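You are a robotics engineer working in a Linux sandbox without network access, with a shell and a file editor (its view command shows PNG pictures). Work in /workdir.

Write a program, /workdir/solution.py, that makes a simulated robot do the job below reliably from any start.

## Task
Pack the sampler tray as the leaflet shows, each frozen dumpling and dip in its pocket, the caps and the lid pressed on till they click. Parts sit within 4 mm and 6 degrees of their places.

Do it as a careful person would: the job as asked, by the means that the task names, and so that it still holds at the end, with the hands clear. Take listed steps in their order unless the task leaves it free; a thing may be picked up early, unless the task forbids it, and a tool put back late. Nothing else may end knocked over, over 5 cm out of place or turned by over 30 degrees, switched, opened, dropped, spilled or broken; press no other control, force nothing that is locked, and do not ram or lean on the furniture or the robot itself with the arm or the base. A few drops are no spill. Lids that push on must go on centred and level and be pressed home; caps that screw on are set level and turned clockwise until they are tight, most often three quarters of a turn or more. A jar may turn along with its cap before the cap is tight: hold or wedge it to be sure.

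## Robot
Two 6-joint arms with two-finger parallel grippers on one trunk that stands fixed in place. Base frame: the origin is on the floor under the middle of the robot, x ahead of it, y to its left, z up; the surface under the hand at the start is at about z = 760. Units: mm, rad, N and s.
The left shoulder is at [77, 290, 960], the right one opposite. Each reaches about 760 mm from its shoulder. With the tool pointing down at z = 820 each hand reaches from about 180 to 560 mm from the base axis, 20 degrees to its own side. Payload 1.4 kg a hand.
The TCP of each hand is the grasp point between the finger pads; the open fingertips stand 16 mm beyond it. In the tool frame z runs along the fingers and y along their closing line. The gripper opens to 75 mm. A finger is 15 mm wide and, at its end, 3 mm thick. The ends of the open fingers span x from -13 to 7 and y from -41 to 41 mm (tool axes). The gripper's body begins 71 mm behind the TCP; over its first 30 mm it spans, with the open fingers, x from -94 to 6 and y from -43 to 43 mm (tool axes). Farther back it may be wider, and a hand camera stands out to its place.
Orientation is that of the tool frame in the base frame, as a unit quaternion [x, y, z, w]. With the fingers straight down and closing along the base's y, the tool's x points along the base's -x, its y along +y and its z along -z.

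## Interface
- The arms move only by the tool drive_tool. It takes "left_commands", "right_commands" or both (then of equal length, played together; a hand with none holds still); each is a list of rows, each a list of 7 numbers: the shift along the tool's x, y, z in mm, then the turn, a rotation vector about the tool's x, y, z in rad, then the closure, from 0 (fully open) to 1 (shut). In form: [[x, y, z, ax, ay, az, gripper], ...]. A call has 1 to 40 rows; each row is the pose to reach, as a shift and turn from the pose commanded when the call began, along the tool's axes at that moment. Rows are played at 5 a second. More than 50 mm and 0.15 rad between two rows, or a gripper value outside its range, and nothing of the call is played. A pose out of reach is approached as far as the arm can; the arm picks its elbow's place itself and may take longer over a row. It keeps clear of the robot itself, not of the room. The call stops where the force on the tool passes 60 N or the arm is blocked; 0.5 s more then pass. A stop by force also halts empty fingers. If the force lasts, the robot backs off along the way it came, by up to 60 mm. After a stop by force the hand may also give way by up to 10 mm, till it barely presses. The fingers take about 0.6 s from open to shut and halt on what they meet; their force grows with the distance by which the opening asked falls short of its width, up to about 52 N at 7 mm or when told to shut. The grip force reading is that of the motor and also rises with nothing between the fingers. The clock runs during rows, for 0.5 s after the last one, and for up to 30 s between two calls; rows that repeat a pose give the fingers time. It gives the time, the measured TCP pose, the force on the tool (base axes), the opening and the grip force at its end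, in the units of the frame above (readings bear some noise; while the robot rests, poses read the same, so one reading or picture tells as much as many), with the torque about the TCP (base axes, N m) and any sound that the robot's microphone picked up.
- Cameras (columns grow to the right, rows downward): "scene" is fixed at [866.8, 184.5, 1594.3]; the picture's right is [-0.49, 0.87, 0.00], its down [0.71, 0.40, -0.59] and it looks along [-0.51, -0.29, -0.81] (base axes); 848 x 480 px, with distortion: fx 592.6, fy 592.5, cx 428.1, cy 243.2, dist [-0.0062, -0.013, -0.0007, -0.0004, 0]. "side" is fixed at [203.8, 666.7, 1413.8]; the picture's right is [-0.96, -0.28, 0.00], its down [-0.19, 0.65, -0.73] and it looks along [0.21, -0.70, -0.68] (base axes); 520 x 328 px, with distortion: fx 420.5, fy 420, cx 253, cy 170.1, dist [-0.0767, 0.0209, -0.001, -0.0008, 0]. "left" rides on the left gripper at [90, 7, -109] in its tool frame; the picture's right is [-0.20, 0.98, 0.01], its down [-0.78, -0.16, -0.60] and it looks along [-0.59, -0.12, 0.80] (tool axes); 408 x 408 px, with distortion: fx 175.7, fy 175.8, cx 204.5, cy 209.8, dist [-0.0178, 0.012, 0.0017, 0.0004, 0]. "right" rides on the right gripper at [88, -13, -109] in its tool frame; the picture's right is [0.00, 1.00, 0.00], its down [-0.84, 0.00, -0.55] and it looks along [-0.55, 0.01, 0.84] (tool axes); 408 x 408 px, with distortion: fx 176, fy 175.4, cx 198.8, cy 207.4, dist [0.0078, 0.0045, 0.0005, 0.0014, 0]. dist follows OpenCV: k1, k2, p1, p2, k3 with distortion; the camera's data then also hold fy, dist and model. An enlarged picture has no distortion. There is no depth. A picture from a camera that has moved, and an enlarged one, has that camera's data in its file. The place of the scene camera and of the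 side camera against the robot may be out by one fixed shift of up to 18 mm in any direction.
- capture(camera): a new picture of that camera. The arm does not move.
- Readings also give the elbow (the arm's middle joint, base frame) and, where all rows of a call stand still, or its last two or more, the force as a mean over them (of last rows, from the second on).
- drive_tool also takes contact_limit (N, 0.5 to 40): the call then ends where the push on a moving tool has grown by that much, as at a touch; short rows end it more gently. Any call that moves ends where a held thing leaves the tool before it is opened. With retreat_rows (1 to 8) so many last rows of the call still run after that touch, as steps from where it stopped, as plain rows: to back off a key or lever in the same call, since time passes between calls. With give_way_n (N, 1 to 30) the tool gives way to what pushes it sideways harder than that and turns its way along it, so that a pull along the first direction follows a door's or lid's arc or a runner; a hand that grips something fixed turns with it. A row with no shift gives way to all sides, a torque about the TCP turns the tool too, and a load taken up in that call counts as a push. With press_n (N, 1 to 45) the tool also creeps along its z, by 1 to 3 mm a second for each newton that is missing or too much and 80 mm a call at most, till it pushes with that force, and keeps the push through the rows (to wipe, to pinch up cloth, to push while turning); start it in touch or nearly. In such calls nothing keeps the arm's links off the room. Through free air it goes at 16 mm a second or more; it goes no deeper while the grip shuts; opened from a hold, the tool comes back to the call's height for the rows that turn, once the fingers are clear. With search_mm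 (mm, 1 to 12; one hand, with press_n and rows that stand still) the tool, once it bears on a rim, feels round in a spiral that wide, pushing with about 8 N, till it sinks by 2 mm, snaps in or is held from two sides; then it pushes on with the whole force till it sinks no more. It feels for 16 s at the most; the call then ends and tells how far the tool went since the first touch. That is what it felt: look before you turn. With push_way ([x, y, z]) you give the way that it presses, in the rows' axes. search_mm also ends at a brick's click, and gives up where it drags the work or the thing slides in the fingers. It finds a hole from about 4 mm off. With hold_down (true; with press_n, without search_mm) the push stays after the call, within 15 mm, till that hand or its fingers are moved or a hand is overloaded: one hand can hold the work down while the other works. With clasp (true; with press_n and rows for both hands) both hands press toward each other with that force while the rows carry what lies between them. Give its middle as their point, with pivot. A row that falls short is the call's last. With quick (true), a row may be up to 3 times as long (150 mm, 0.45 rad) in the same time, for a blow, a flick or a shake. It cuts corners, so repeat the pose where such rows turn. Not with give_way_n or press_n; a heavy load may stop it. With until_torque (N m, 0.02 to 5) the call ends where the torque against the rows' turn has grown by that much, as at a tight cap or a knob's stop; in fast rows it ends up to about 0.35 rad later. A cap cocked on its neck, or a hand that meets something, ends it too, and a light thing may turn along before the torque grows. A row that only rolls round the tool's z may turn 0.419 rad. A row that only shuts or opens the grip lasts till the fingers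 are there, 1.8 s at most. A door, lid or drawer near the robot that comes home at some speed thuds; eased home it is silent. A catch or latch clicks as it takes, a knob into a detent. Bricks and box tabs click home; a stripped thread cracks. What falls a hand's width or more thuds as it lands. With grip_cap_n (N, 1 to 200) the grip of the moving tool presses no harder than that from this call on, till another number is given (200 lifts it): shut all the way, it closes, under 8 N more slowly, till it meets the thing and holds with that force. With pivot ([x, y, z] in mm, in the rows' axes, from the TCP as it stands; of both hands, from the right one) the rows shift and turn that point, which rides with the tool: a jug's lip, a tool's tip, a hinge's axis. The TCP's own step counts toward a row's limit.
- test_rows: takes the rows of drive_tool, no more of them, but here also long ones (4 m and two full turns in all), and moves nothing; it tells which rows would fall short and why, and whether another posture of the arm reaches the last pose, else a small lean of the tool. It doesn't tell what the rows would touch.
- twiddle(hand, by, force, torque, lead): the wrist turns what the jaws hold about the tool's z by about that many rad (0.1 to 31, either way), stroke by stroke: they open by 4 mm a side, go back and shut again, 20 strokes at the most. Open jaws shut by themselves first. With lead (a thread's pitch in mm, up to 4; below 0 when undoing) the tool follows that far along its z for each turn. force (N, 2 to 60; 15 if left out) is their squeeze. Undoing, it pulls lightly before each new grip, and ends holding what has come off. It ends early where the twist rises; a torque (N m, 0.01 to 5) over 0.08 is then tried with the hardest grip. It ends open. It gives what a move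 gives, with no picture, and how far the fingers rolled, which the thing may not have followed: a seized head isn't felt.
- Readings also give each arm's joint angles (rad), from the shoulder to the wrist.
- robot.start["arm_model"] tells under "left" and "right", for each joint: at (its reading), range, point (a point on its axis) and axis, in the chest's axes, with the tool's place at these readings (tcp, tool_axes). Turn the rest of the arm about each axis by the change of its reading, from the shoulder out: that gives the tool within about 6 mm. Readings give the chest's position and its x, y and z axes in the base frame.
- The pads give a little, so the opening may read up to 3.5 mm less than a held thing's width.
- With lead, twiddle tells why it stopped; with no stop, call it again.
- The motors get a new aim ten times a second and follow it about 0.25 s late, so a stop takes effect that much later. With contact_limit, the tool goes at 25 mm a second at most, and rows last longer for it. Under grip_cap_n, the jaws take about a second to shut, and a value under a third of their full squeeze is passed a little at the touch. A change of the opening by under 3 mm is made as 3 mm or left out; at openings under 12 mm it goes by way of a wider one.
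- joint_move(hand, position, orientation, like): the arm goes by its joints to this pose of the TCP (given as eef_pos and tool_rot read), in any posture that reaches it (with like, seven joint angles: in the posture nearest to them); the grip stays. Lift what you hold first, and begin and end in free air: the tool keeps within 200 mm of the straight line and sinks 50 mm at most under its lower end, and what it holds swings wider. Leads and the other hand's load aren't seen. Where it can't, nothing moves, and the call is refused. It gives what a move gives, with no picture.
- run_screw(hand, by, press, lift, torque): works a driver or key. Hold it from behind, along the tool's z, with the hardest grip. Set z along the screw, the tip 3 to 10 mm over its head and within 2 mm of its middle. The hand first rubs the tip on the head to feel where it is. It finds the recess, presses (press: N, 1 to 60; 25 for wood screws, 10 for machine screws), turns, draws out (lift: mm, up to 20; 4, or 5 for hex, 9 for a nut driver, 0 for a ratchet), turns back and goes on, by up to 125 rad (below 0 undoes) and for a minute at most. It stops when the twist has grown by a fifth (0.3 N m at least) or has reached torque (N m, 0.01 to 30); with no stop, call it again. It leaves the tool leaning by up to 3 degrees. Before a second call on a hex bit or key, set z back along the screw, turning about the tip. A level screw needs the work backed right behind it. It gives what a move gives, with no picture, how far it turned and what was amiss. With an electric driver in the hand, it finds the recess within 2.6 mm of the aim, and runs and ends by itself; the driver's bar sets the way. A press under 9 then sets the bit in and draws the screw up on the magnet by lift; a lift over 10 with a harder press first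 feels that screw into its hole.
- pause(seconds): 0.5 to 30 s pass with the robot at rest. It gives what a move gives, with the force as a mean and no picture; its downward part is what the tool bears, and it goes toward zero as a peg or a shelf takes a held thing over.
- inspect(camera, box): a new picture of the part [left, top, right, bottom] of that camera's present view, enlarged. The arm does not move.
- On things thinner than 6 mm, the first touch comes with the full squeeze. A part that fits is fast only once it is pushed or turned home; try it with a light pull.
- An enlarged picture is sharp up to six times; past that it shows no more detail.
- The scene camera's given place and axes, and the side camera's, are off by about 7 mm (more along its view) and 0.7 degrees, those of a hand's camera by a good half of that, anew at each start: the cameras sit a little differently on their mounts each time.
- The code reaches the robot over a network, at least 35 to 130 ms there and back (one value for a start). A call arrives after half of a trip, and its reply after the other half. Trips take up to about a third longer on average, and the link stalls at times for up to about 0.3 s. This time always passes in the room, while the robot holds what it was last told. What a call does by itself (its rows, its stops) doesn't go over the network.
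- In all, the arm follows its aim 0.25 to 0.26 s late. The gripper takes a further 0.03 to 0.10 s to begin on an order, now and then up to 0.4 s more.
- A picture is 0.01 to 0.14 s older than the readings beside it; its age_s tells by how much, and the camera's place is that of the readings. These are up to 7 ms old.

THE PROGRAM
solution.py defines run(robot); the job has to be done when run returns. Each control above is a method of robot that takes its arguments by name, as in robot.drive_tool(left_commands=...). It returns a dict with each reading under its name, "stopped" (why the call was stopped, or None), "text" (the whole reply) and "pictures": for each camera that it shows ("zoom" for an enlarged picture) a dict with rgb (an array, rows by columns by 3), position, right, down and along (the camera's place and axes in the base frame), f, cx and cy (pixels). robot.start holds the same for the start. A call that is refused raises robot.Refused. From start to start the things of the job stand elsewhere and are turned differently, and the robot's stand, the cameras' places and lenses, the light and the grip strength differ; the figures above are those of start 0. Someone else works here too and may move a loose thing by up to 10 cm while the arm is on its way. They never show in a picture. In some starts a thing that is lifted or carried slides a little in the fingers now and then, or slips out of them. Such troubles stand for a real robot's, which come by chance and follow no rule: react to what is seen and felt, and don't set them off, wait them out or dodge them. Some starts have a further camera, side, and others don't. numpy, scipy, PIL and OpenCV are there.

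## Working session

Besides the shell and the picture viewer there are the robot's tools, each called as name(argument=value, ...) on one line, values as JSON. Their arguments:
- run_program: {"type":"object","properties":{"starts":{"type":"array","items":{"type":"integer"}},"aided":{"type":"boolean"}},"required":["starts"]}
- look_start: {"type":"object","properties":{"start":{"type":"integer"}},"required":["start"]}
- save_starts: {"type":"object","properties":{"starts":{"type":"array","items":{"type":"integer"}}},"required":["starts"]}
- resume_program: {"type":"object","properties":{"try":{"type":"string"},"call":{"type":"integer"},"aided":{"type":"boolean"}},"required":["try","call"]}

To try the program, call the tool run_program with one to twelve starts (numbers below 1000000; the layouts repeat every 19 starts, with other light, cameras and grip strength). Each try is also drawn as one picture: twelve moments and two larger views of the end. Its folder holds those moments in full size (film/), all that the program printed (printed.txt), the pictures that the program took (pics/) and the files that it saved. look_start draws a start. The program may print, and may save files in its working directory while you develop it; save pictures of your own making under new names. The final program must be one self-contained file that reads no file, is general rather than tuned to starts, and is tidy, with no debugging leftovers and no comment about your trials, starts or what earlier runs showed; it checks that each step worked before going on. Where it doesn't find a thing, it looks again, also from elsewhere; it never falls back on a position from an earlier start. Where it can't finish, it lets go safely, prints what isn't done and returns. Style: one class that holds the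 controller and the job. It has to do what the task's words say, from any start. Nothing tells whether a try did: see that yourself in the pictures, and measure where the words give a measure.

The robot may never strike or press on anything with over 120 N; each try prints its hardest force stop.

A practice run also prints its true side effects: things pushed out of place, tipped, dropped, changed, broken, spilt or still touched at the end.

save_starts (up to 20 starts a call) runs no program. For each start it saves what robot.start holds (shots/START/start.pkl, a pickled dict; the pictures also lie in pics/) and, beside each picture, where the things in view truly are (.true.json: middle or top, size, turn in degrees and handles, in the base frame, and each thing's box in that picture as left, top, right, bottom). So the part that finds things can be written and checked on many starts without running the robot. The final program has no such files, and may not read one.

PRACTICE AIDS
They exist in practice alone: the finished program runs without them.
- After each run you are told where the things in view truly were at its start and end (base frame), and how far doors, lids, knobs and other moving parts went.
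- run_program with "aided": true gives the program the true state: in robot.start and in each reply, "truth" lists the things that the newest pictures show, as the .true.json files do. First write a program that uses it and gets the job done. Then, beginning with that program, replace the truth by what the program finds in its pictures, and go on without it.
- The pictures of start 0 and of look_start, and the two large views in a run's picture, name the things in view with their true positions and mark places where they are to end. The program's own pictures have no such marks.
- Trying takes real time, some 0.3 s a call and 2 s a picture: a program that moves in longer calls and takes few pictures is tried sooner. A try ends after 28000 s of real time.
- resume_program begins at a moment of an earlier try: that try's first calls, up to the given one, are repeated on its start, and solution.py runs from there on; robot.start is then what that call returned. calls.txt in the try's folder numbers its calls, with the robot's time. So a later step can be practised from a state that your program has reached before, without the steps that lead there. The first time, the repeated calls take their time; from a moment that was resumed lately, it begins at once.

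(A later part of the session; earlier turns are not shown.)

```bash
cd /workdir; ls src; wc -l src/*; cat tools/mk.sh; grep -n "def " solution.py | sed -n 1,200p
```

```text
a_head.py
b_shapes.py
c_sight.py
d_parts.py
e_motion.py
f_job.py
z_run.py
  255 src/a_head.py
  144 src/b_shapes.py
  388 src/c_sight.py
  256 src/d_parts.py
  322 src/e_motion.py
  409 src/f_job.py
    4 src/z_run.py
 1778 total
cd /workdir; if [ "$1" = final ]; then cat src/*.py | grep -v "^ *self\.\(note\|spy_fit\|spy_move\)(" > solution.py; else cat src/[a-y]_*.py dev/spy.py dev/$1.py | sed 's/print("Stopped:", trouble)/print("Stopped:", traceback.format_exc()[-600:])/' > solution.py; fi; python -c "import solution"
73:def shift(x=0.0, y=0.0, z=0.0):
81:def turn(axis, angle):
92:def nudge(step):
99:def step_between(start, end):
105:def carry(pose, points):
111:def heading(pose):
115:def unit(vectors):
119:def slopes(function, at, size=1e-5):
125:def link_poses(hand, q):
139:def joints_for(hand, tool):
160:def footing(hand, errors, q, sense):
172:def joint_axes(hand, frames):
178:def arm_jacobian(hand, q):
186:def joint_give(hand, q, force):
191:def weight_torques(hand, q):
202:def hand_pose(place, yaw, pitch=0.0, lean=0.0):
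207:def rounded_box(half_x, half_y, radius, spacing):
223:def corners(xs, ys, zs):
227:def project(view, points):
233:def cast(view, pixels, height):
240:def sample(image, pixels):
246:def blur(image, size):
250:def either_way(vectors):
256:def tray_edges():
260:    def add(ring, middle, z, wall, darker, slant=0.12):
279:def hand_blocks(gap):
281:    def section(side, back, front, thick, z):
290:def hand_points(gap):
298:def silhouette(cloud, eye, count=60):
312:def lathe(rings, squareness=2.0):
319:def on_leaflet(spots):
324:def line_outline(lines):
335:def leaflet_outline(figures):
339:def part_kind(size, roll=0.0, **traits):
345:def label(part):
349:def toppled(kind, roll):
403:    def __init__(self, robot):
422:    def take_readings(self, reply):
441:    def tool_at(self, hand, q, way, state, torques=None):
448:    def true_tool(self, hand):
453:    def true_mount(self, hand, state):
456:    def tray_pose(self, state=None):
461:    def scale(self):
465:    def table(self):
468:    def tray_miss(self, view, seen, scale):
472:        def miss(state):
482:    def wobble(rates):
487:    def calibrate(self):
504:    def loosen_tray(self, distance):
512:    def as_view(picture):
518:    def lens(self, camera):
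525:    def look(self, camera, points, margin=8):
536:    def develop(self, camera, picture):
547:    def without(view, clouds):
557:    def tints(rgb, neutral):
562:    def neutral(self, rgb, guess=None):
572:    def guide(view, colour):
591:    def tray_outline(self, eye):
604:    def covered(self):
609:    def tray_points(self):
612:    def tray_silhouette(self, eye):
617:    def draw(view, outline, pose):
625:    def hunt(self, view, colour, outline, poses, height, span, grain):
655:    def pick_apart(found, distance, count):
663:    def trace(self, view, colour, pixels, normals, reach):
665:        def fall(values, width):
686:    def align(self, view, colour, outline, start, spread, slack):
714:    def scatter(self, pose, spread, count):
719:    def fit_fingers(self, view, tool):
726:    def tray_spread(self, view):
731:    def search_tray(self, view):
752:    def sight_tray(self, view, strict=False):
754:        def fit_from(pose):
777:    def add_sighting(self, view, fit):
789:    def everything(self):
794:    def outline_of(self, kind, pose):
803:    def body_of(self, kind, pose):
807:    def colour_at(view, pixels, names):
816:    def over_tray(self, pose, margin=0):
820:    def crispness(self, view, outline, pose):
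834:    def resembles(self, view, part, pose, pixels):
847:    def measure(self, view, part, pose, spread):
862:    def comb(self, view, colour, outline, places, yaws, rise, span, grain):
870:    def probe(self, view, part, poses, span):
880:    def refind(self, view, part, pose, spread=LOOSE):
892:    def refine(view, thing, pose, error):
903:    def postures(self, kind):
907:    def locate(self, hand, slot, pose):
929:    def known(self, colour, pose):
935:    def alike(parts, model):
938:    def missing(self):
944:    def gather(self, view, slot, kind, cells):
956:    def survey(self, near, width, height=0, aside=0):
978:    def search(self):
988:    def fit_leaflet(self, view, places, yaws):
1001:    def find_leaflet(self, hand):
1010:    def read_colours(self, hand, spots, names):
1017:    def read_leaflet(self, hand):
1043:    def readings_for(self, hand, tool):
1050:    def play(self, hand, aims, **options):
1069:    def regain_aim(self, hand):
1079:    def aim_for(self, hand, q, ways=0):
1087:    def follow(self, hand, path, learn=0.12):
1103:    def slide(self, hand, tool, pace=12.0, learn=0.12):
1111:    def settle(self, hand, tool, tolerance):
1132:    def relax(self, hand):
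1136:    def set_fingers(self, hand, gap, **options):
1141:    def reachable(self, hand, tools):
1145:    def raised(self, hand, tool, height):
1155:    def rise(self, hand):
1165:    def travel(self, hand, tool):
1195:    def park(self, hand):
1199:    def face(self, hand, points, eye, margin=8, ease=30):
1226:    def leaflet_solid(self):
1230:    def tray_solid(self):
1234:    def part_solids(self, apart):
1237:    def solids(self, apart=None):
1242:    def room(points, solids):
1252:    def strain(self, hand, tools, gap, apart, rise=20):
1264:    def grasps(self, kind):
1277:    def free_spots(self, thing):
1291:    def best_moves(self, thing, kind, starts, ends):
1312:    def rolled(self, kind, roll):
1317:    def relays(self, thing, seat):
1341:    def plan(self, slot):
1359:    def seat(self, slot):
1364:    def close_up(self, hand, part, pose, margin):
1367:    def forget(self, thing):
1372:    def hidden(self, view, thing):
1379:    def confirm(self, hand, thing, between_fingers):
1396:    def approach(self, move):
1416:    def pick_up(self, move):
1445:    def feel_load(self, hand):
1454:    def measure_load(self, hand, view):
1466:    def watch_tray(self, view):
1474:    def above(self, hand, seat, height):
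1478:    def creep(self, hand, joint, frame, axis, target):
1489:    def hook(self, hand, seat):
1505:    def lower(self, hand, seat, tolerance):
1523:    def let_go(self, hand):
1531:    def lay_aside(self, hand, spot):
1541:    def bring(self, move):
1568:    def check_slot(self, hand, slot, limit):
1590:    def let_pass(self, slot, thing):
1596:    def fill(self, slot):
1617:    def press(self, slot):
1619:        def aim(force):
1651:    def withdraw(self):
1660:    def sight_fingers(self, hand):
1673:    def find_tray(self, hand, doubt):
1685:    def calibrate_arm(self, hand):
1695:    def prepare(self):
1712:    def check_filling(self):
1723:    def advance(self, slot):
1733:    def undone(self):
1736:    def work(self):
1749:    def pack(self):
1762:def run(robot):
```

View /workdir/runs/046_start248/film/11_776s.png

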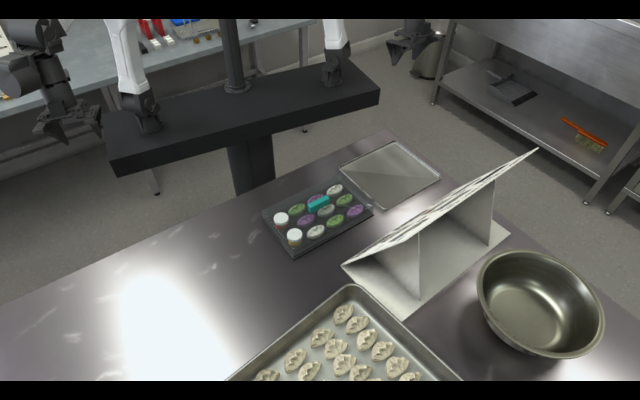

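```bash
cd /workdir; cat src/f_job.py
```

```text
    # Handling

    def close_up(self, hand, part, pose, margin):
        return self.look(hand, carry(pose, part.kind.cloud * self.scale), margin)

    def forget(self, thing):
        """Give up what is known of a part's place, so that it is looked for anew."""
        self.things = [other for other in self.things if other is not thing]
        self.last_seen = thing.pose[:3, 3]

    def hidden(self, view, thing):
        """Whether nearer parts cover much of a part in a view."""
        clouds = [carry(part.pose, part.kind.cloud * self.scale) for part in [thing] + self.everything()]
        ranges = [np.linalg.norm(cloud.mean(0) - view.eye[:3, 3]) for cloud in clouds]
        nearer = [cloud for cloud, distance in zip(clouds, ranges) if distance < ranges[0]]
        return sample(view.clear - self.without(view, nearer).clear, project(view, clouds[0])).mean() > 0.4

    def confirm(self, hand, thing, between_fingers):
        """Look whether a part still lies about where it did, and note its place; if it is hidden, the grip tells."""
        view, spread = self.close_up(hand, thing, thing.pose, 45), STRADDLED if between_fingers else LOOSE
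        if self.hidden(view, thing):
            self.note("HIDDEN")
            return True
        fit = self.refind(view, thing, thing.pose, spread)
        if fit.support < 0.75:
            steps = 3.5 * corners((-1, 0, 1), (-1, 0, 1), [0]) @ view.eye[:3, :3].T
            others = [self.measure(view, thing, shift(*step) @ thing.pose, spread) for step in steps]
            fit = max([fit] + others, key=lambda other: other.support + 0.05 * (other is fit))
        if fit.support < (0.35 if between_fingers else LIKELY):
            print(f"A {label(thing)} isn't where it was last seen.")
            self.forget(thing)
            return False
        self.refine(view, thing, fit.pose, 0.3)
        return True

    def approach(self, move):
        """Bring the open fingers down round a part, with an eye on it; False if they don't get there."""
        hand, thing, grasp = move.hand, move.thing, move.grasp
        top, thing.doubt = thing.kind.size[2] - thing.kind.low + 4, np.diag([9, 9, 5, 0, 0, 8])
        self.travel(hand, self.raised(hand, thing.pose @ grasp.tool, top + 35))
        for stage in range(6):
            if not self.confirm(hand, thing, stage > 1):
                return False
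            tips = carry(thing.pose @ grasp.tool, hand_points(grasp.width + 12)[0])
            spare = min(self.room(tips, self.tray_solid()).min(), tips[:, 2].min() - thing.pose[2, 3])
            tool = self.raised(hand, thing.pose @ grasp.tool, max(0, 1.3 - spare) if stage else top)
            if stage > 1 and np.linalg.norm((self.true_tool(hand) - tool)[:3, 3] * (1, 1, 1.8)) < 2 + 0.6 * stage:
                return True
            self.slide(hand, tool)
            if not self.settle(hand, tool, (1.3, 1, 2, 1.5) if stage else (2, 3, 3, 3)):
                return False
            if stage:
                self.relax(hand)
        return False

    def pick_up(self, move):
        """Grip a part and lift it; False if it isn't in the fingers then."""
        hand, thing, grasp = move.hand, move.thing, move.grasp
        arm, kind = self.arms[hand], thing.kind
        thing.pose = thing.pose @ move.take
        for gap in np.minimum(grasp.width + np.array([20, 16, 13, 10, 8]), 75):
            if self.room(carry(thing.pose @ grasp.tool, hand_points(gap)[0]), self.solids(thing)).min() > 2:
                break
        arm.closure = 1 - gap / 75
        if not self.approach(move):
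            return False
        if kind is DUMPLING and self.over_tray(thing.pose) and abs(grasp.tool[2, 1]) > 0.18:
            # The upper finger of a leaning hand only gets low enough if the lower one touches the tray.
            self.set_fingers(hand, grasp.width + 7)
            self.slide(hand, shift(z=-4) @ self.true_tool(hand), learn=0)
        self.set_fingers(hand, 0, grip_cap_n=kind.squeeze)
        hold = np.linalg.solve(self.true_tool(hand), thing.pose)
        self.note("gripped", arm.gap, grasp.width, step_between(np.linalg.inv(grasp.tool), hold))
        play = 1.4 + grasp.width / 30
        if not -play < arm.gap + 0.8 - grasp.width < play + 3 * bool(kind.roll):
            print(f"The fingers didn't close squarely on a {label(thing)}.")
            self.set_fingers(hand, gap)
            self.forget(thing)
            return False
        arm.load, arm.hold, arm.width, arm.source = thing, hold, grasp.width, thing.pose
        self.rise(hand)
        if self.feel_load(hand):
            self.measure_load(hand, self.close_up(hand, thing, thing.pose, 45))
        return bool(arm.load)

    def feel_load(self, hand):
        """Whether the part is still in the fingers; if not, it counts as lost here."""
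        arm = self.arms[hand]
        if arm.gap < arm.width - 6 or "left the tool" in str(self.reply.get("stopped")):
            self.note("lost", arm.gap)
            print(f"A {label(arm.load)} slipped out of the fingers.")
            self.forget(arm.load)
            arm.load = None
        return bool(arm.load)

    def measure_load(self, hand, view):
        """Note how the part sits in the fingers."""
        arm = self.arms[hand]
        tool = view.eye @ np.linalg.inv(self.true_mount(hand, self.state))
        fit = self.measure(view, arm.load, tool @ arm.hold, HELD_LID if arm.load.kind is LID else HELD)
        if fit.support < SURE:
            slid = self.refind(view, arm.load, tool @ arm.hold, SLIPPED)
            fit = slid if slid.support > fit.support + 0.15 else fit
        if fit.support > 0.4:
            arm.hold = np.linalg.solve(tool, fit.pose)
            arm.load.pose = self.true_tool(hand) @ arm.hold

    def watch_tray(self, view):
        """Renew the tray's place from a close view; False if it isn't about where it was."""
        for doubt in (0.7, 7):
            self.loosen_tray(doubt)
            if self.sight_tray(view, strict=doubt < 1):
                return True
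        return False

    def above(self, hand, seat, height):
        """The tool's pose that has the held part this high over a seat."""
        return self.raised(hand, seat @ np.linalg.inv(self.arms[hand].hold), height)

    def creep(self, hand, joint, frame, axis, target):
        """Turn one joint alone, which keeps to its path, till the load is down to a target along an axis of a frame."""
        arm = self.arms[hand]
        lags = arm.lags.copy()
        rate = frame[:3, axis] @ self.true_tool(hand)[:3, :3] @ arm_jacobian(hand, arm.q)[:3, joint]
        for share in (0.75, 1, 1):
            rest = step_between(frame, arm.load.pose)[axis] - target
            if rest > 0.8:
                self.follow(hand, [arm.q - np.eye(6)[joint] * share * rest / rate], learn=0.55)
                self.note("creep", joint, step_between(frame, arm.load.pose)[:3], self.reply[hand + "_wrist_force"])
        arm.lags = lags

    def hook(self, hand, seat):
        """Tip the held cap, let its low side down beside the pot and draw it to the wall, which centres the two."""
        arm = self.arms[hand]
        x, y, z = seat[:3, 3] - (60, 300 * SIDE[hand], 960)
        sides = shift(*seat[:3, 3]) @ turn(2, np.arctan2(y, x) + np.array([0, np.pi]))
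        arc = -5.5 * z / np.hypot(x, y) * np.array([1, -1])
        tipped = sides @ shift(arc, 4.5, 11.5) @ turn(0, -10 * DEG) @ np.linalg.inv(sides) @ seat
        tools = tipped @ np.linalg.inv(arm.hold)
        best = self.strain(hand, tools, arm.gap, arm.load, 0).argmin()
        self.slide(hand, tools[best])
        if not self.settle(hand, tools[best], (0.8, 1.5, 2, 5)):
            return False
        for joint, axis, target in ((1, 2, 5.7), (0, 1, -2), (1, 2, 2.7)):
            self.creep(hand, joint, sides[best], axis, target)
        return step_between(seat, arm.load.pose)[2] < 5.5

    def lower(self, hand, seat, tolerance):
        """Let the held part sink from just above a seat; True if it goes all the way."""
        arm = self.arms[hand]
        kind = arm.load.kind
        if kind is CAP and self.over_tray(seat):
            return self.hook(hand, seat)
        if not self.settle(hand, self.above(hand, seat, kind.hover), tolerance):
            return False
        for depth in (0, 2, 5):
            moved = self.slide(hand, shift(z=-depth) @ seat @ np.linalg.inv(arm.hold), 4, learn=0)
            miss = step_between(seat, arm.load.pose)
            self.note("lower", depth, miss / (1, 1, 1, DEG, DEG, DEG), self.reply[hand + "_wrist_force"], arm.gap)
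            if miss[2] < 2 or not moved:
                break
        else:
            self.relax(hand)
            miss = step_between(seat, arm.load.pose)
            self.note("eased", miss / (1, 1, 1, DEG, DEG, DEG))
        return miss[2] < 0.65 * kind.sink and np.linalg.norm(miss[:2]) < 2.2

    def let_go(self, hand):
        """Open the fingers and lift the hand."""
        arm = self.arms[hand]
        thing, arm.load = arm.load, None
        thing.pose = shift(*thing.pose[:3, 3]) @ turn(2, heading(thing.pose))
        self.set_fingers(hand, min(arm.width + 12, 75))
        self.note("opened", step_between(thing.pose, self.true_tool(hand) @ arm.hold) / (1, 1, 1, DEG, DEG, DEG))
        self.rise(hand)

    def lay_aside(self, hand, spot):
        """Set the held part down on a free spot; False if it is lost on the way."""
        self.travel(hand, self.above(hand, spot, 50))
        if not self.feel_load(hand):
            return False
        self.slide(hand, self.above(hand, spot, 10))
        self.lower(hand, shift(z=-1.5) @ spot, (3, 3, 3, 3))
        self.let_go(hand)
        return True

    def bring(self, move):
        """Take the held part into its slot, with an eye on it and on the tray; False if it doesn't get there."""
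        hand, thing = move.hand, move.thing
        height, doubtful = 50, True
        for _ in range(8):
            seat = self.seat(move.slot) @ move.put
            if not np.isfinite(self.readings_for(hand, self.above(hand, seat, 50))).all():
                break
            (self.travel if height == 50 else self.slide)(hand, self.above(hand, seat, height))
            if not self.feel_load(hand):
                break
            view = self.close_up(hand, thing, thing.pose, 85)
            doubtful = not self.watch_tray(view) and doubtful
            if doubtful and thing.kind is LID:
                break
            if doubtful:
                self.rise(hand)
                self.find_tray(hand, 50)
                height, doubtful = 50, np.linalg.norm((self.seat(move.slot) - seat)[:2, 3]) > 5
                continue
            self.measure_load(hand, view)
            seat = self.seat(move.slot) @ move.put
            if height < 50 and self.lower(hand, seat, (0.6, 1.5, 2, 0.25 if thing.kind is LID else 1.5)):
                return self.feel_load(hand)
            height = thing.kind.hover + 1 if np.linalg.norm((thing.pose - seat)[:2, 3]) < 8 else 50
        return False

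    def check_slot(self, hand, slot, limit):
        """Measure the part in a slot, in doubt from three sides; True if it is within this share of the tolerance."""
        misses, self.last_seen = [], self.seat(slot)[:3, 3]
        for side in (0, 1, -1):
            if side:
                self.face(hand, self.body_of(slot.kind, self.seat(slot)), self.last_seen + (-50, 60 * side, 210))
            view = self.close_up(hand, slot, self.seat(slot), 70)
            self.watch_tray(view)
            fit = self.refind(view, slot, self.seat(slot), SEATED)
            self.note("check", slot.colour, slot.kind.name, round(fit.support, 2), step_between(self.seat(slot), fit.pose) / (1, 1, 1, DEG, DEG, DEG))
            if fit.support > LIKELY:
                misses.append(step_between(self.seat(slot), fit.pose))
                miss = np.median(misses, axis=0)
                twist = np.linalg.norm(miss[5:] if slot.kind.turns == 2 else miss[3:])
                if max(np.linalg.norm(miss[:2]) / TOLERANCE[0], twist / TOLERANCE[1]) < limit - 0.12 * (side > -1):
                    slot.lies = shift(*slot.place * self.scale) @ nudge(miss)
                    return True
        print(f"A {label(slot)} doesn't sit well enough in its place.")
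        slot.lies = None
        if misses:
            self.locate(hand, slot, self.seat(slot) @ nudge(np.median(misses, axis=0) * (1, 1, 1, 0, 0, 1)))
        return False

    def let_pass(self, slot, thing):
        """Leave a part that is hard to set better in its slot; False if it is outside even the full tolerance."""
        self.forget(thing)
        slot.leeway = 1
        return self.check_slot(self.busy, slot, 0.95)

    def fill(self, slot):
        """Move a part toward a slot; False on a setback."""
        move = self.plan(slot)
        hand, clicks = move.hand, self.clicks
        self.spy_move(move)
        hard = self.setbacks in (3, 6, 9) or (move.cost > 40 and slot.leeway < 1)
        if hard and slot.kind is DUMPLING and np.linalg.norm((move.thing.pose - self.seat(slot))[:3, 3]) < 6:
            return self.let_pass(slot, move.thing)
        if not self.pick_up(move):
            return False
        if not move.slot:
            self.arms[hand].hold = self.arms[hand].hold @ np.linalg.inv(move.put)
            if self.lay_aside(hand, move.spot) and move.thing.kind.roll:
                self.forget(move.thing)
            return True
        if not self.bring(move):
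            return False
        self.let_go(hand)
        self.forget(move.thing)
        slot.lies, slot.clicked = np.linalg.solve(self.tray_pose(), move.thing.pose), self.clicks > clicks
        return slot.clicked or self.check_slot(hand, slot, 0.78)

    def press(self, slot):
        """Push a cap or the lid down at its middle with the shut fingertips; True if it clicks."""
        def aim(force):
            q = self.readings_for(hand, np.linalg.solve(self.arms[hand].trim, shift(z=-0.25 * force) @ tool))
            return link_poses(hand, q - joint_give(hand, q, force))[-1]

        top = carry(self.tray_pose() @ slot.lies, (0, 0, slot.kind.size[2] * self.scale))
        yaws, pitches = np.array(list(product(range(-90, 91, 10), range(8, 45, 2)))).T * DEG
        tools = hand_pose(top, yaws, pitches) @ shift(-4.5, 0, -16)
        levers = np.linalg.norm((carry(tools @ FINGERS_DOWN, [(0, 0, 60) - WRIST_TO_TCP])[:, 0] - top)[:, :2], axis=1)
        costs = {hand: self.strain(hand, tools, 0, None, 8) + (levers / 15) ** 2 for hand in SIDE}
        hand = min(SIDE, key=lambda hand: costs[hand].min())
        tool, clicks, tray = tools[costs[hand].argmin()], self.clicks, self.tray_pose()
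        self.travel(hand, self.raised(hand, tool, 25))
        self.watch_tray(self.close_up(hand, slot, self.seat(slot), 85))
        tool = self.tray_pose() @ np.linalg.solve(tray, tool)
        self.set_fingers(hand, 0, grip_cap_n=20)
        self.slide(hand, shift(z=5) @ tool)
        self.settle(hand, shift(z=5) @ tool, (1, 1.5, 2, 3))
        self.slide(hand, shift(z=-2) @ tool, learn=0)
        for force in range(6, 55, 6):
            pulse = [aim(part) for part in range(min(force, STEADY_PUSH), force + 1, 6)]
            moved = self.play(hand, pulse + pulse[::-1])
            slot.clicked = self.clicks > clicks
            self.note("press", force, self.true_tool(hand)[:3, 3] - tool[:3, 3], self.reply[hand + "_wrist_force"], slot.clicked)
            if slot.clicked or not moved:
                break
        if moved:
            self.play(hand, [aim(less) for less in np.linspace(min(force, STEADY_PUSH), 0, 5)[1:]])
        self.slide(hand, self.raised(hand, tool, 25), learn=0)
        self.set_fingers(hand, 75)
        if not slot.clicked:
            self.check_slot(hand, slot, 0.78 * (1 - self.setbacks % 2))  # every second time, it is set on anew
        return slot.clicked

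    def withdraw(self):
        """Put back what a hand still holds and lift the hand clear."""
        arm = self.arms[self.busy]
        self.rise(self.busy)
        if arm.load:
            self.lay_aside(self.busy, arm.source)

    # The job

    def sight_fingers(self, hand):
        """Measure where the fingertips are against the hand's camera, before a background that shows them."""
        shifts = ARM_STATE[hand].start + np.arange(18, 21)
        for y, pitch in product((130, 280), (0.85, 0.25, 0.55)):
            self.travel(hand, hand_pose((360, y * SIDE[hand], 1000), 0, pitch))
            tool = self.true_tool(hand)
            view = self.look(hand, carry(tool, np.vstack(FINGERS)), 14)
            fit = self.fit_fingers(view, tool)
            self.spy_fit("fingers", view, line_outline(FINGERS), fit, tool)
            if fit.support > 0.85:
                self.state[shifts] += step_between(fit.pose, tool)[:3]
                self.spread[shifts, shifts] = np.array([0.3, 0.2, 0.4]) ** 2
                return

    def find_tray(self, hand, doubt):
        """Find the tray from above, near its last place or else anywhere."""
        if doubt:
            self.loosen_tray(doubt)
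        for y, yaw in product((130, 0, 250), (0, -0.5, 0.5)):
            self.travel(hand, hand_pose((320, y * SIDE[hand], 1010), yaw * SIDE[hand], 0.25))
            if doubt < 100 and self.sight_tray(self.look(hand, self.tray_points(), 40)):
                return
            if self.search_tray(self.look(hand, corners((350, 680), (-450, 250), [self.table]))):
                return
        raise RuntimeError("the sampler tray was not found")

    def calibrate_arm(self, hand):
        """Look at the tray from all round till the arm's errors are known."""
        good = 0
        for _ in range(16):
            eye = self.state[:3] + self.random.uniform((-260, -70, 140), (-60, 280, 270)) * (1, SIDE[hand], 1)
            good += self.sight_tray(self.face(hand, self.tray_points(), eye + (0, 0, 60 * (good < 2)), 15, ease=-10))
            if good == 8:
                return
        raise RuntimeError(f"the {hand} arm could not be calibrated")

    def prepare(self):
        """Calibrate both arms, read the leaflet and find all parts."""
        self.sight_fingers("left")
        self.sight_fingers("right")
        self.find_tray("right", 300)
        self.find_tray("left", 0)
        self.find_leaflet("left")
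        self.calibrate_arm("left")
        self.read_leaflet("left")
        self.calibrate_arm("right")
        self.survey(self.state[:3] - (80, 0, 0), 3)
        self.last_seen = np.median([self.state[:3]] + [thing.pose[:3, 3] for thing in self.things], axis=0)
        self.search()
        self.worktop = Delaunay(np.vstack([self.body_of(thing.kind, thing.pose) for thing in self.things])[:, :2])
        self.steel = Delaunay(np.vstack([self.body_of(DUMPLING, thing.pose @ np.diag([0.6, 0.6, 0, 1]))
                                         for thing in self.things if thing.kind is DUMPLING])[:, :2])

    def check_filling(self):
        """Look the packed parts over from above; those that don't lie well count as loose again."""
        hand = "right" if self.state[1] < 0 else "left"
        self.loosen_tray(2)
        if not self.sight_tray(self.face(hand, self.tray_points(), self.state[:3] + (-60, 0, 240))):
            self.find_tray(hand, 50)
            return False
        packed = [slot for slot in self.slots if slot.lies is not None and slot.kind is not LID]
        uppermost = {tuple(slot.place[:2]): slot for slot in packed}.values()
        return all([self.check_slot(hand, slot, slot.leeway) for slot in uppermost if not slot.clicked])

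    def advance(self, slot):
        """Take one step toward having a slot filled and, if it has to click, pressed home; False on a setback."""
        if slot.lies is not None:
            return self.press(slot)
        self.search()
        wary = slot.kind is LID or self.setbacks >= (1 if slot.kind is CAP else 3)
        if wary and not any(self.over_tray(thing.pose) for thing in self.things) and not self.check_filling():
            return False
        return self.fill(slot)

    def undone(self):
        return [slot for slot in self.slots if slot.lies is None or (slot.kind.name in CLICKING and not slot.clicked)]

    def work(self):
        """Go through the leaflet's steps in their order."""
        for _ in range(50):
            undone = self.undone()
            if not undone or self.setbacks > PATIENCE:
                return
            if not self.advance(undone[0]):
                print(f"The step for a {label(undone[0])} has to be repeated.")
                self.setbacks += 1
                self.withdraw()
            elif len(self.undone()) < len(undone):
                self.setbacks = 0

    def pack(self):
        """Do the whole job; whatever stops it, put the load down, take the hands away and tell what is left."""
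        try:
            self.prepare()
            self.work()
        except Exception as trouble:
            print("Stopped:", trouble)
        self.withdraw()
        self.park(self.busy)
        left = [label(slot) for slot in self.undone()] if self.slots else ["the whole job"]
        print("Not done: " + ", ".join(left) if left else "The tray is packed; caps and lid have clicked.")
```

```bash
cd /workdir; ls dev; cat dev/spy.py; cat src/z_run.py; sed -n 1,72p solution.py; sed -n 339,440p solution.py
```

```text
base.py
exp1.py
exp2.py
exp3.py
exp4.py
full.py
res.py
spy.py
x1.py
x2.py
x3.py
x4.py
x5.py
x6.py
x7.py
x8.py

import pickle, traceback, sys
PATIENCE=5
np.set_printoptions(precision=2,suppress=True,linewidth=200)
class Spy:
    def __init__(s,robot): s.r=robot;s.start=robot.start;s.Refused=robot.Refused;s.log=[];s.snaps={};s.tag=None;s.truth=robot.start.get('truth');s.out=open('notes.txt','w');s.last=robot.start
    def note(s,*a): print('%.0f #%d'%(s.last['time_s'],len(s.log)),*a,file=s.out,flush=True)
    def __getattr__(s,name):
        def call(**kw):
            r=getattr(s.r,name)(**kw)
            if 'truth' in r: s.truth=r['truth']
            if name in('inspect','capture'): s.log.append(dict(kind='pic',c=kw['camera'],pic=list(r['pictures'].values())[0],tag=s.tag,truth=r.get('truth'),state=s.P.state.copy()))
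            else:
                s.last=r;s.log.append(dict(kind='move',kw=kw,r={k:v for k,v in r.items() if k not in('pictures','truth')}))
                odd=[l for l in r['text'].split('\n') if not l.startswith(('time_s','chest','left_','right_','left joints','right joints','stops so far'))]
                if odd or r['stopped']: s.note('TEXT',r['stopped'],odd,[k for k in r if not k.startswith(('time_s','chest','left','right','text','stopped','truth','pictures'))])
            return r
        return call
    def save(s): pickle.dump(dict(log=s.log,start=s.start,snaps=s.snaps),open('log.pkl','wb'))
def dbg_img(v): return np.ascontiguousarray(((v.rgb[...,::-1]/255)**.8*255).astype(np.uint8))
def dbg_over(im,v,outline,pose,col=(0,0,255)):
    _,px,n=Packer.draw(v,outline,pose)
    for a,b in zip(np.clip(px,-999,9999),n): cv2.line(im,tuple(np.int32(a*16)),tuple(np.int32((a+1.5*b)*16)),col,1,cv2.LINE_AA,4)
    return im
def st(a,b): return step_between(a,b)/[1,1,1,DEG,DEG,DEG]
def resumed(robot,run,call,cls=None):
    L=pickle.load(open(f'/workdir/runs/{run}/log.pkl','rb'));S=Spy(robot);S.start=L['start'];P=S.P=(cls or Packer)(S)
    for e in L['log'][:call]:
        if e['kind']=='pic': P.state=e['state'];continue
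        for h in SIDE:
            if h+'_commands' in e['kw']: a=P.arms[h];r=e['kw'][h+'_commands'][-1];a.aim=a.aim@nudge(r[:6]);a.closure=r[6]
        P.take_readings(e['r'])
    return S,P,L

class Dev(Packer):
    def note(s,*a): s.robot.note(*a)
    def truth(s,part,pose):
        nm={'dumpling':part.colour+' dumpling','pot':part.colour+' dip','cap':'pot cap','lid':'sampler lid'}[part.kind.name]
        T=[t for t in s.robot.truth or [] if 'tilt' in t]
        for t in T:
            if 'black' in t['name']: s.tt=t
        L=[t for t in T if nm in t['name']]
        if not L or not hasattr(s,'tt'): return ''
        tp=lambda t:np.r_[np.array(t['centre'][:2])-s.tt['centre'][:2]+s.state[:2],s.table+t['foot_top_z'][0]-s.tt['foot_top_z'][0]]
        t=min(L,key=lambda t:np.linalg.norm(tp(t)-pose[:3,3]))
        return 'fit-true %s yaw %.0f tilt %s'%((pose[:3,3]-tp(t)).round(1),((heading(pose)/DEG-t['yaw']+90)%180-90)*(part.kind.turns<=2),t['tilt'])
    def spy_fit(s,tag,view,outline,fit,start,extra=''):
        cv2.imwrite('v%04d_%s.jpg'%(len(s.robot.log),tag),dbg_over(dbg_img(view),view,outline,fit.pose))
        s.note('   ',tag,'sup %.2f shown %.2f sur %.1f'%(fit.support,fit.shown,fit.surprise),st(start,fit.pose).round(1),extra)
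    def develop(s,c,p):
        v=super().develop(c,p);s.robot.log[-1].update(eye=v.eye,clear=np.packbits(v.clear>.5),fits=[]);v.n=len(s.robot.log)-1;return v
    def keep(s,who,view,part,pose,fit):
        s.robot.log[view.n]['fits'].append(dict(who=who,kind=part.kind.name,colour=part.colour,start=pose,pose=fit.pose,support=fit.support,score=getattr(fit,'merit',0)))
        if who!='gather' or fit.merit>.62: s.spy_fit(who+'_'+part.colour+part.kind.name+('%d%s'%(round(part.kind.roll/DEG),'ab'[int(heading(pose)>0)]) if part.kind.roll else ''),view,s.outline_of(part.kind,pose),fit,pose,'sc %.2f '%getattr(fit,'merit',0)+s.truth(part,fit.pose))
    def refind(s,view,part,pose,*a):
        f=super().refind(view,part,pose,*a);s.keep(sys._getframe(1).f_code.co_name,view,part,pose,f);return f
    def measure(s,view,part,pose,*a):
        f=super().measure(view,part,pose,*a);who=sys._getframe(1).f_code.co_name
        if who=='measure_load': s.keep('held',view,part,pose,f)
        return f
    def settle(s,hand,tool,*a):
        n=len(s.robot.log);r=super().settle(hand,tool,*a);s.note('    settle',len(s.robot.log)-n,st(tool,s.true_tool(hand)).round(1),'' if r else 'FAR');return r
    def snapshot(s):
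        s.robot.snaps[len(s.robot.log)]=pickle.dumps({k:v for k,v in vars(s).items() if k not in('robot','lenses','reply','search','check_filling')})
    def advance(s,slot): s.snapshot();s.robot.save();s.note('STEP',s.slots.index(slot) if 0 else [x is slot for x in s.slots].index(True),slot.colour,slot.kind.name);r=super().advance(slot);r or s.note('SETBACK');return r
    def spy_move(s,m):
        e=Rotation.from_matrix((m.grasp.tool@FINGERS_DOWN)[:3,:3]).as_euler('ZXY',degrees=True)
        s.note('MOVE',m.hand,m.thing.pose[:3,3].round(),'yaw %.0f lean %.0f pitch %.0f cost %.1f'%(e[0],e[1],-e[2],m.cost),'to slot' if m.slot else 'RELAY %s roll %.0f by %.0f'%(m.spot[:3,3].round(),m.thing.kind.roll/DEG,np.arctan2(m.put[2,1],m.put[2,2])/DEG))
def restored(robot,run,call):
    L=pickle.load(open(f'/workdir/runs/{run}/log.pkl','rb'));S=Spy(robot);S.start=L['start'];P=S.P=Dev(S);vars(P).update(pickle.loads(L['snaps'][call]))
    for t in P.things+P.slots: t.kind={(k.name,k.roll):k for k in[DUMPLING,POT,CAP,LID]+sum(FALLEN.values(),[])}[t.kind.name,getattr(t.kind,'roll',0)]
    for t in P.slots: t.leeway=getattr(t,'leeway',.88)
    S.log=L['log'][:call];S.snaps={k:v for k,v in L['snaps'].items() if k<=call};P.take_readings([e for e in S.log if e['kind']=='move'][-1]['r'])
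    return S,P


def run(robot):
    Packer(robot).pack()
"""Pack the dumpling sampler tray as its leaflet shows.

The arms' readings are some degrees off, so the program first calibrates both arms and their
cameras against the edges of the sampler tray. Every part is then found by its outline, looked
at again just before it is gripped, measured in the hand, set down and checked where it lies.
Units are mm, rad, N and s; poses are 4 x 4 matrices.
"""
from itertools import product
from types import SimpleNamespace

import cv2
import numpy as np
from numpy.lib.stride_tricks import sliding_window_view
from scipy.linalg import block_diag
from scipy.spatial import Delaunay
from scipy.spatial.transform import Rotation

DEG = np.pi / 180
SIDE = {"left": 1.0, "right": -1.0}
OTHER = {"left": "right", "right": "left"}
JOINT_MIN = np.array([-1.4, -1.46, 0.55, -1.47, 0.6, -1.99])
JOINT_MAX = np.array([1.4, 1.99, 2.9, 1.47, 2.55, 1.99])
STRAIGHT_ELBOW = 0.45
JOINT_STIFFNESS = np.array([80, 80, 80, 10, 10, 10]) * 1000.0
DEAD_BAND = np.array([0.25, 0.78, 0.65, 0.52, 0.52, 0.42]) * DEG
JOINT_JERK = np.array([0.04, 0.06, 0.12, 0.06, 0.06, 0.06]) * DEG
ELBOW_FOLD = np.array([0, -0.5, 1, -0.5, 0, 0])
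STEADY_PUSH = 24  # at full reach, a harder push has to be brief, or the arm counts as blocked
FINGERS_DOWN = np.diag([-1.0, 1.0, -1.0, 1.0])
WRIST_TO_TCP = np.array([-43.96, 0.0, -166.3])
LINK_MASSES = [(1, (0, 0, 132), 1.4), (2, (130, 0, 50), 1.0), (3, (0, 0, -50), 0.45),
               (4, (0, 0, -10), 0.4), (5, (0, 0, -80), 0.6)]

# The calibration state: the tray's x, y, top z, yaw and scale, then for each arm six joint
# offsets, sags and backlashes, the step of its camera on the bracket and the shift and tilt of its foot.
ARM_STATE = {"left": slice(5, 34), "right": slice(34, 63)}

# The sampler tray at scale 1, from the middle of its top; +x is the end with the round pockets.
LONG_POCKETS = [(x, y) for y in (43.9, 0.0, -43.9) for x in (-85.05, -23.58, 37.89)]
ROUND_POCKETS = [(93.55, 31.2), (93.55, -31.2)]
POCKET_DEPTH, LEDGE_DEPTH, TRAY_HEIGHT = 6.5, 7.3, 11.7
CAP_SEAT, LID_SEAT = 15.0, -6.0
STEEL_FLOOR = 4.0
RIGHTED = 20 * DEG
CLICKING = "cap", "lid"
TOLERANCE = 4.0, 6 * DEG
CELL = 80
PATIENCE = 9
SURE, LIKELY = 0.62, 0.5
VIEWPOINTS = [(-60, 90, 210), (25, 150, 140), (-150, 0, 140), (25, -150, 140), (-60, -90, 210)]

# How far a part may be from its expected pose: mm along and degrees about its axes.
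LOOSE, STRADDLED, SEATED = (8, 8, 3, 0.3, 0.3, 15), (2, 2, 1.5, 0.2, 0.2, 2), (4, 4, 0.5, 1, 1, 8)
HELD, HELD_LID, SLIPPED = (2, 1.5, 0.4, 1, 1, 2), (0.6, 0.5, 0.15, 0.2, 0.2, 2), (6, 2, 4, 3, 10, 4)
COCKED, TUMBLED = (2, 2, 2, 3 * DEG, 3 * DEG, 0), (0, 0, 0, 4 * DEG, 10 * DEG, 0)

# The leaflet's layout, leftward and upward from the foot of its panel FROM ABOVE: three dark figures and its border,
# the icons of the four steps that fill the tray, the two pots as seen from their icon, and the panel's middle.
LEAFLET_LEAN = 30 * DEG
LEAFLET_FIGURES = [[(54.2, 76.0), (54.2, 11.2), (-54.2, 11.2), (-54.2, 76.0)],
                   [(169.8, 74.0), (180.6, 28.0), (85.4, 12.0), (74.2, 58.8)],
                   [(291.8, 232.8), (303.0, 191.2), (217.8, 176.4), (207.0, 218.8)],
                   [(327.4, 284.8), (-71.0, 284.8), (-71.0, 0.0), (327.4, 0.0)]]
STEP_ICONS = np.array([(74.0, 247.8), (-53.0, 247.8), (201.4, 163.8), (74.0, 163.8)])
DRAWN_POTS = np.array([(51.4, -28.6), (55.4, -46.2)])
PLAN_MIDDLE, PLAN_SCALE = np.array([0.0, 43.6]), np.array([-0.436, 0.44])

# Hue (degrees) and saturation of the things' colours.
COLOURS = {"white": (40, 0.06), "green": (93, 0.4), "purple": (285, 0.3),
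           "red": (6, 0.8), "yellow": (48, 0.7), "teal": (178, 0.5)}


def part_kind(size, roll=0.0, **traits):
    """A kind of part, with points round its foot and round its top."""
    ring = rounded_box(*size[:2], size[1] if size[1] < 30 else 1, max(size[1] / 2, 12))[0]
    return SimpleNamespace(**{**traits, "size": size, "roll": roll, "body": np.r_[ring, ring + (0, 0, size[2])]})


def label(part):
    return f"{part.colour} {part.kind.name}"


def toppled(kind, roll):
    """The kind that a part becomes when it has rolled over about its x axis; it is then held by that axis' ends."""
    cloud = carry(turn(0, roll) @ shift(z=-kind.waist), kind.cloud)
    waist, length = -cloud[:, 2].min(), 2 * kind.size[0] - 0.8
    size = (kind.size[0], np.abs(cloud[:, 1]).max(), np.ptp(cloud[:, 2]))
    return part_kind(**{**vars(kind), "upright": kind, "roll": roll, "cloud": cloud + (0, 0, waist), "size": size,
                        "turns": 1, "waist": waist, "low": 4.5, "widths": {90: length, -90: length}})


TRAY_EDGES = tray_edges()

# The corners of an open finger's outline in its hand's camera, in the tool frame.
FINGER = np.array([(6, 51.8, -28), (6, 45.05, -11.85), (5.7, 40.2, 16),
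                   (4.85, 37.8, 16), (-7.3, 37.8, 15.8), (-29.9, 37.8, -15)])
FINGERS = [FINGER, FINGER[::-1] * (1, -1, 1)]

# The robot's plate and the feet of its arms, with the margin that it keeps from them: pose, half sizes and height.
ROBOT_BODY = [(shift(), (165, 450, 855))] + [(shift(60, 300 * side), (64, 60, 1000)) for side in SIDE.values()]

# For each kind of part at scale 1, from the middle of its foot: the cloud whose outline shows, half its length and
# width and its height, the turns that leave it the same, the height at which it is gripped, the lowest height of a
# fingertip, its width there for each turn of the hand, the squeeze that it gets, its weight, how far it sinks into
# its seat and the height from which it is let down.
DUMPLING = part_kind(
    name="dumpling",
    cloud=lathe([(0, 16.3, 9.9), (4, 22.5, 12.8), (7, 24.95, 13.4), (10, 26.2, 13.65), (13, 26.3, 13.65),
                 (16, 25.7, 13.45), (19, 24.5, 11), (23.5, 20.2, 6.7), (28, 14.8, 1.5), (30, 3.5, 0.8)], 1.84),
    size=(26.3, 13.6, 30.3), turns=2, waist=12.5, low=8.8, widths={0: 27.0},
    squeeze=18, weight=0.2, sink=6.5, hover=9.5)
POT = part_kind(
    name="pot",
    cloud=lathe([(0, 14), (1.4, 16.9), (20, 16.9), (26, 15.45), (27.2, 14.3)]),
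    size=(16.7, 16.7, 27.3), turns=18, waist=17.0, low=11.0, widths={0: 33.2},
    squeeze=18, weight=0.2, sink=6.5, hover=9.5)
CAP = part_kind(
    name="cap",
    cloud=lathe([(0, 18.6), (5.8, 18.7), (9.35, 18.65), (10.15, 18.1)]),
    size=(18.7, 18.7, 10.3), turns=18, waist=7.0, low=2.5, widths={0: 37.2},
    squeeze=18, weight=0.0, sink=7.0, hover=13)
LID = part_kind(
    name="lid",
    cloud=np.vstack(corners((-26.5, 26.5), (-5.1, 5.1), (43.1, 60.9))[:, None]
                    + 2.6 * unit(corners(*[(-1, 0, 1)] * 3))),
    size=(124.6, 74.0, 62.8), turns=2, waist=54.0, low=45.5, widths={0: 15.4, 90: 58.6},
    squeeze=30, weight=1.1, sink=7.3, hover=12)

# How a part may lie once it has fallen: on its side, on its crest, or leaning on something.
FALLEN = {kind.name: [toppled(kind, roll * DEG) for roll in rolls]
          for kind, rolls in ((DUMPLING, (90, 128, 35)), (POT, (90, 17)), (CAP, (35, 17)), (LID, ()))}


class Packer:
    """The controller and the job."""

    def __init__(self, robot):
        self.robot = robot
        self.random, self.clicks, self.setbacks = np.random.default_rng(0), 0, 0
        self.lenses = {name: self.as_view(picture) for name, picture in robot.start["pictures"].items()}
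        self.arms = {hand: SimpleNamespace(q=None, way=np.zeros(6), closure=0.0, load=None,
                                           trim=shift(), stray=0.0, adrift=False) for hand in SIDE}
        self.take_readings(robot.start)
        for hand, arm in self.arms.items():
            arm.aim, arm.lags = link_poses(hand, arm.q)[-1], np.array([-DEAD_BAND, DEAD_BAND])
            arm.mount = np.linalg.solve(arm.aim, self.lenses[hand].eye)
        self.state = np.r_[500, -120, 772, 0, 1, np.zeros(58)]
        joints = np.array([0.6, 0.6, 0.6, 3.5, 2, 4] + [0.01, 0.08, 0.15, 0.6, 0.6, 0.01] + [0.12] * 6) * DEG
        errors = np.diag(np.r_[joints, [3.5] * 3, [0.4 * DEG] * 3, 2, 4, 2, 0.3 * DEG, 0.9 * DEG])
        errors[24:27, 3] = 14, 0, -2.7  # the TCP is read far better than the wrist's pitch
        self.spread = block_diag(np.diag([300, 300, 12, 3, 0.03]) ** 2, errors @ errors.T, errors @ errors.T)
        self.prior, self.sightings = (self.state, self.spread), []
        self.things, self.slots, self.leaflet, self.busy = [], [], shift(5000), "right"
        self.steel, self.worktop, self.last_seen = None, None, self.state[:3]

    def take_readings(self, reply):
        """Note where the arms are; the finely read TCP sharpens the coarsely read joints."""
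        self.reply = reply
        self.clicks += any(sound in str(reply.get("heard")) for sound in ("snap", "click"))
        weights = np.array([10, 10, 10, 1000, 1000, 1000])
        for hand, arm in self.arms.items():
            q = np.delete(reply[hand + "_joint angles"], 2)
            read = nudge(np.r_[reply[hand + "_eef_pos"], Rotation.from_quat(reply[hand + "_tool_rot"]).as_rotvec()])
            miss = step_between(link_poses(hand, q)[-1], read) * weights
            rates = arm_jacobian(hand, q) * weights[:, None]
            q = q + np.linalg.solve(rates.T @ rates + 2500 ** 2 * np.eye(6), rates.T @ miss)
            if arm.q is not None:
                arm.way = np.clip(arm.way + (q - arm.q) / 0.0025, -1, 1)
            arm.q, arm.gap = q, reply[hand + "_finger_gap"]
            if arm.load:
                arm.load.pose = self.true_tool(hand) @ arm.hold

    # Calibration
```

```bash
cd /workdir; cp solution.py /tmp/final_046_keep.py; cp solution.py dev/final_046.py; cat > solution.py <<'EOF'
import json
def run(robot):
    r = robot.capture(camera="scene")
    for t in r.get("truth", []):
        if any(k in t["name"] for k in ("sampler", "dumpling", "pot")):
            print(json.dumps(t))
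    for t in r.get("truth", []):
        if "lid" in t["name"]:
            b = t.get("box") or t.get("boxes")
            print(b)
    try:
        robot.inspect(camera="scene", box=[335, 205, 510, 330])
    except Exception as e:
        print(e)
EOF
tail -2 runs/046_start262/calls.txt
```

```text
925 1191.6 s drive_tool
926 1195.8 s drive_tool
```

resume_program(try="046_start248", call=585, aided=true)

```text
start 248: the program ran to its end; ended at 777 s after 2 calls; force stops 0; side effects: none; picture: runs/047_start248/film.png
truly, at the start (base frame, mm): black sampler tray middle [518.0, 28.0, 776.0], turned -79.0 degrees; frozen white dumpling middle [404.0, 293.0, 789.0], turned -1.0 degrees; frozen white dumpling middle [441.0, 351.0, 789.0], turned 49.0 degrees; frozen white dumpling middle [455.0, 228.0, 789.0], turned 74.0 degrees; frozen green dumpling middle [529.0, 217.0, 789.0], turned -92.0 degrees; frozen green dumpling middle [458.0, 293.0, 789.0], turned -94.0 degrees; frozen green dumpling middle [394.0, 229.0, 789.0], turned -68.0 degrees; frozen purple dumpling middle [360.0, 355.0, 789.0], turned 73.0 degrees; frozen purple dumpling middle [504.0, 289.0, 789.0], turned 77.0 degrees; frozen purple dumpling middle [520.0, 351.0, 789.0], turned -127.0 degrees; red dip pot middle [382.0, -62.0, 784.0], turned -49.0 degrees; yellow dip pot middle [321.0, 235.0, 784.0], turned -163.0 degrees; white pot cap middle [368.0, 87.0, 775.0], turned 14.0 degrees; white pot cap middle [385.0, 4.0, 775.0], turned -115.0 degrees; clear sampler lid middle [582.0, -321.0, 801.0], turned 25.0 degrees; frozen dumpling tray middle [458.0, 293.0, 776.0], turned -80.0 degrees
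truly, at the end (base frame, mm): black sampler tray middle [523.0, 30.0, 776.0], turned -81.0 degrees; frozen white dumpling middle [572.0, -1.0, 790.0], turned -80.0 degrees; frozen white dumpling middle [463.0, 108.0, 790.0], turned -80.0 degrees; frozen white dumpling middle [520.0, 54.0, 790.0], turned -82.0 degrees; frozen green dumpling middle [507.0, 115.0, 790.0], turned 100.0 degrees; frozen green dumpling middle [485.0, -16.0, 790.0], turned -80.0 degrees; frozen green dumpling middle [562.0, 59.0, 790.0], turned -80.0 degrees; frozen purple dumpling middle [554.0, 122.0, 790.0], turned -81.0 degrees; frozen purple dumpling middle [474.0, 44.0, 790.0], turned 100.0 degrees; frozen purple dumpling middle [528.0, -9.0, 790.0], turned 99.0 degrees; red dip pot middle [508.0, -69.0, 789.0], turned -10.0 degrees; yellow dip pot middle [571.0, -58.0, 789.0], turned -155.0 degrees; white pot cap middle [508.0, -69.0, 802.0], turned -27.0 degrees; white pot cap middle [571.0, -58.0, 802.0], turned -121.0 degrees; clear sampler lid middle [523.0, 30.0, 808.0], turned 99.0 degrees; frozen dumpling tray middle [458.0, 293.0, 776.0], turned -80.0 degrees
{"name": "black sampler tray", "centre": [523.0, 30.0, 776.0], "size": [256.0, 153.0, 12.0], "yaw": -81.0, "tilt": 0, "foot_top_z": [770.0, 782.0]}
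{"name": "frozen white dumpling", "centre": [572.0, -1.0, 790.0], "size": [53.0, 27.0, 31.0], "yaw": -80.0, "tilt": 0, "foot_top_z": [775.0, 805.0]}
{"name": "frozen white dumpling", "centre": [463.0, 108.0, 790.0], "size": [53.0, 27.0, 31.0], "yaw": -80.0, "tilt": 0, "foot_top_z": [775.0, 805.0]}
{"name": "frozen white dumpling", "centre": [520.0, 54.0, 790.0], "size": [53.0, 27.0, 31.0], "yaw": -82.0, "tilt": 0, "foot_top_z": [775.0, 805.0]}
{"name": "frozen green dumpling", "centre": [507.0, 115.0, 790.0], "size": [53.0, 27.0, 31.0], "yaw": 100.0, "tilt": 0, "foot_top_z": [775.0, 805.0]}
{"name": "frozen green dumpling", "centre": [485.0, -16.0, 790.0], "size": [53.0, 27.0, 31.0], "yaw": -80.0, "tilt": 0, "foot_top_z": [775.0, 805.0]}
{"name": "frozen green dumpling", "centre": [562.0, 59.0, 790.0], "size": [53.0, 27.0, 31.0], "yaw": -80.0, "tilt": 0, "foot_top_z": [775.0, 805.0]}
{"name": "frozen purple dumpling", "centre": [554.0, 122.0, 790.0], "size": [53.0, 27.0, 31.0], "yaw": -81.0, "tilt": 0, "foot_top_z": [775.0, 805.0]}
{"name": "frozen purple dumpling", "centre": [474.0, 44.0, 790.0], "size": [53.0, 27.0, 31.0], "yaw": 100.0, "tilt": 0, "foot_top_z": [775.0, 805.0]}
{"name": "frozen purple dumpling", "centre": [528.0, -9.0, 790.0], "size": [53.0, 27.0, 31.0], "yaw": 99.0, "tilt": 0, "foot_top_z": [775.0, 805.0]}
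{"name": "red dip pot", "centre": [508.0, -69.0, 789.0], "size": [34.0, 34.0, 28.0], "yaw": -10.0, "tilt": 0, "foot_top_z": [775.0, 802.0]}
{"name": "yellow dip pot", "centre": [571.0, -58.0, 789.0], "size": [34.0, 34.0, 28.0], "yaw": -155.0, "tilt": 0, "foot_top_z": [775.0, 802.0]}
{"name": "white pot cap", "centre": [508.0, -69.0, 802.0], "size": [38.0, 38.0, 10.0], "yaw": -27.0, "tilt": 0, "foot_top_z": [797.0, 807.0]}
{"name": "white pot cap", "centre": [571.0, -58.0, 802.0], "size": [38.0, 38.0, 10.0], "yaw": -121.0, "tilt": 0, "foot_top_z": [797.0, 807.0]}
{"name": "clear sampler lid", "centre": [523.0, 30.0, 808.0], "size": [253.0, 150.0, 63.0], "yaw": 99.0, "tilt": 0, "foot_top_z": [776.0, 839.0]}
{"name": "frozen dumpling tray", "centre": [458.0, 293.0, 776.0], "size": [230.0, 210.0, 12.0], "yaw": -80.0, "tilt": 0, "foot_top_z": [770.0, 781.0]}
None
```

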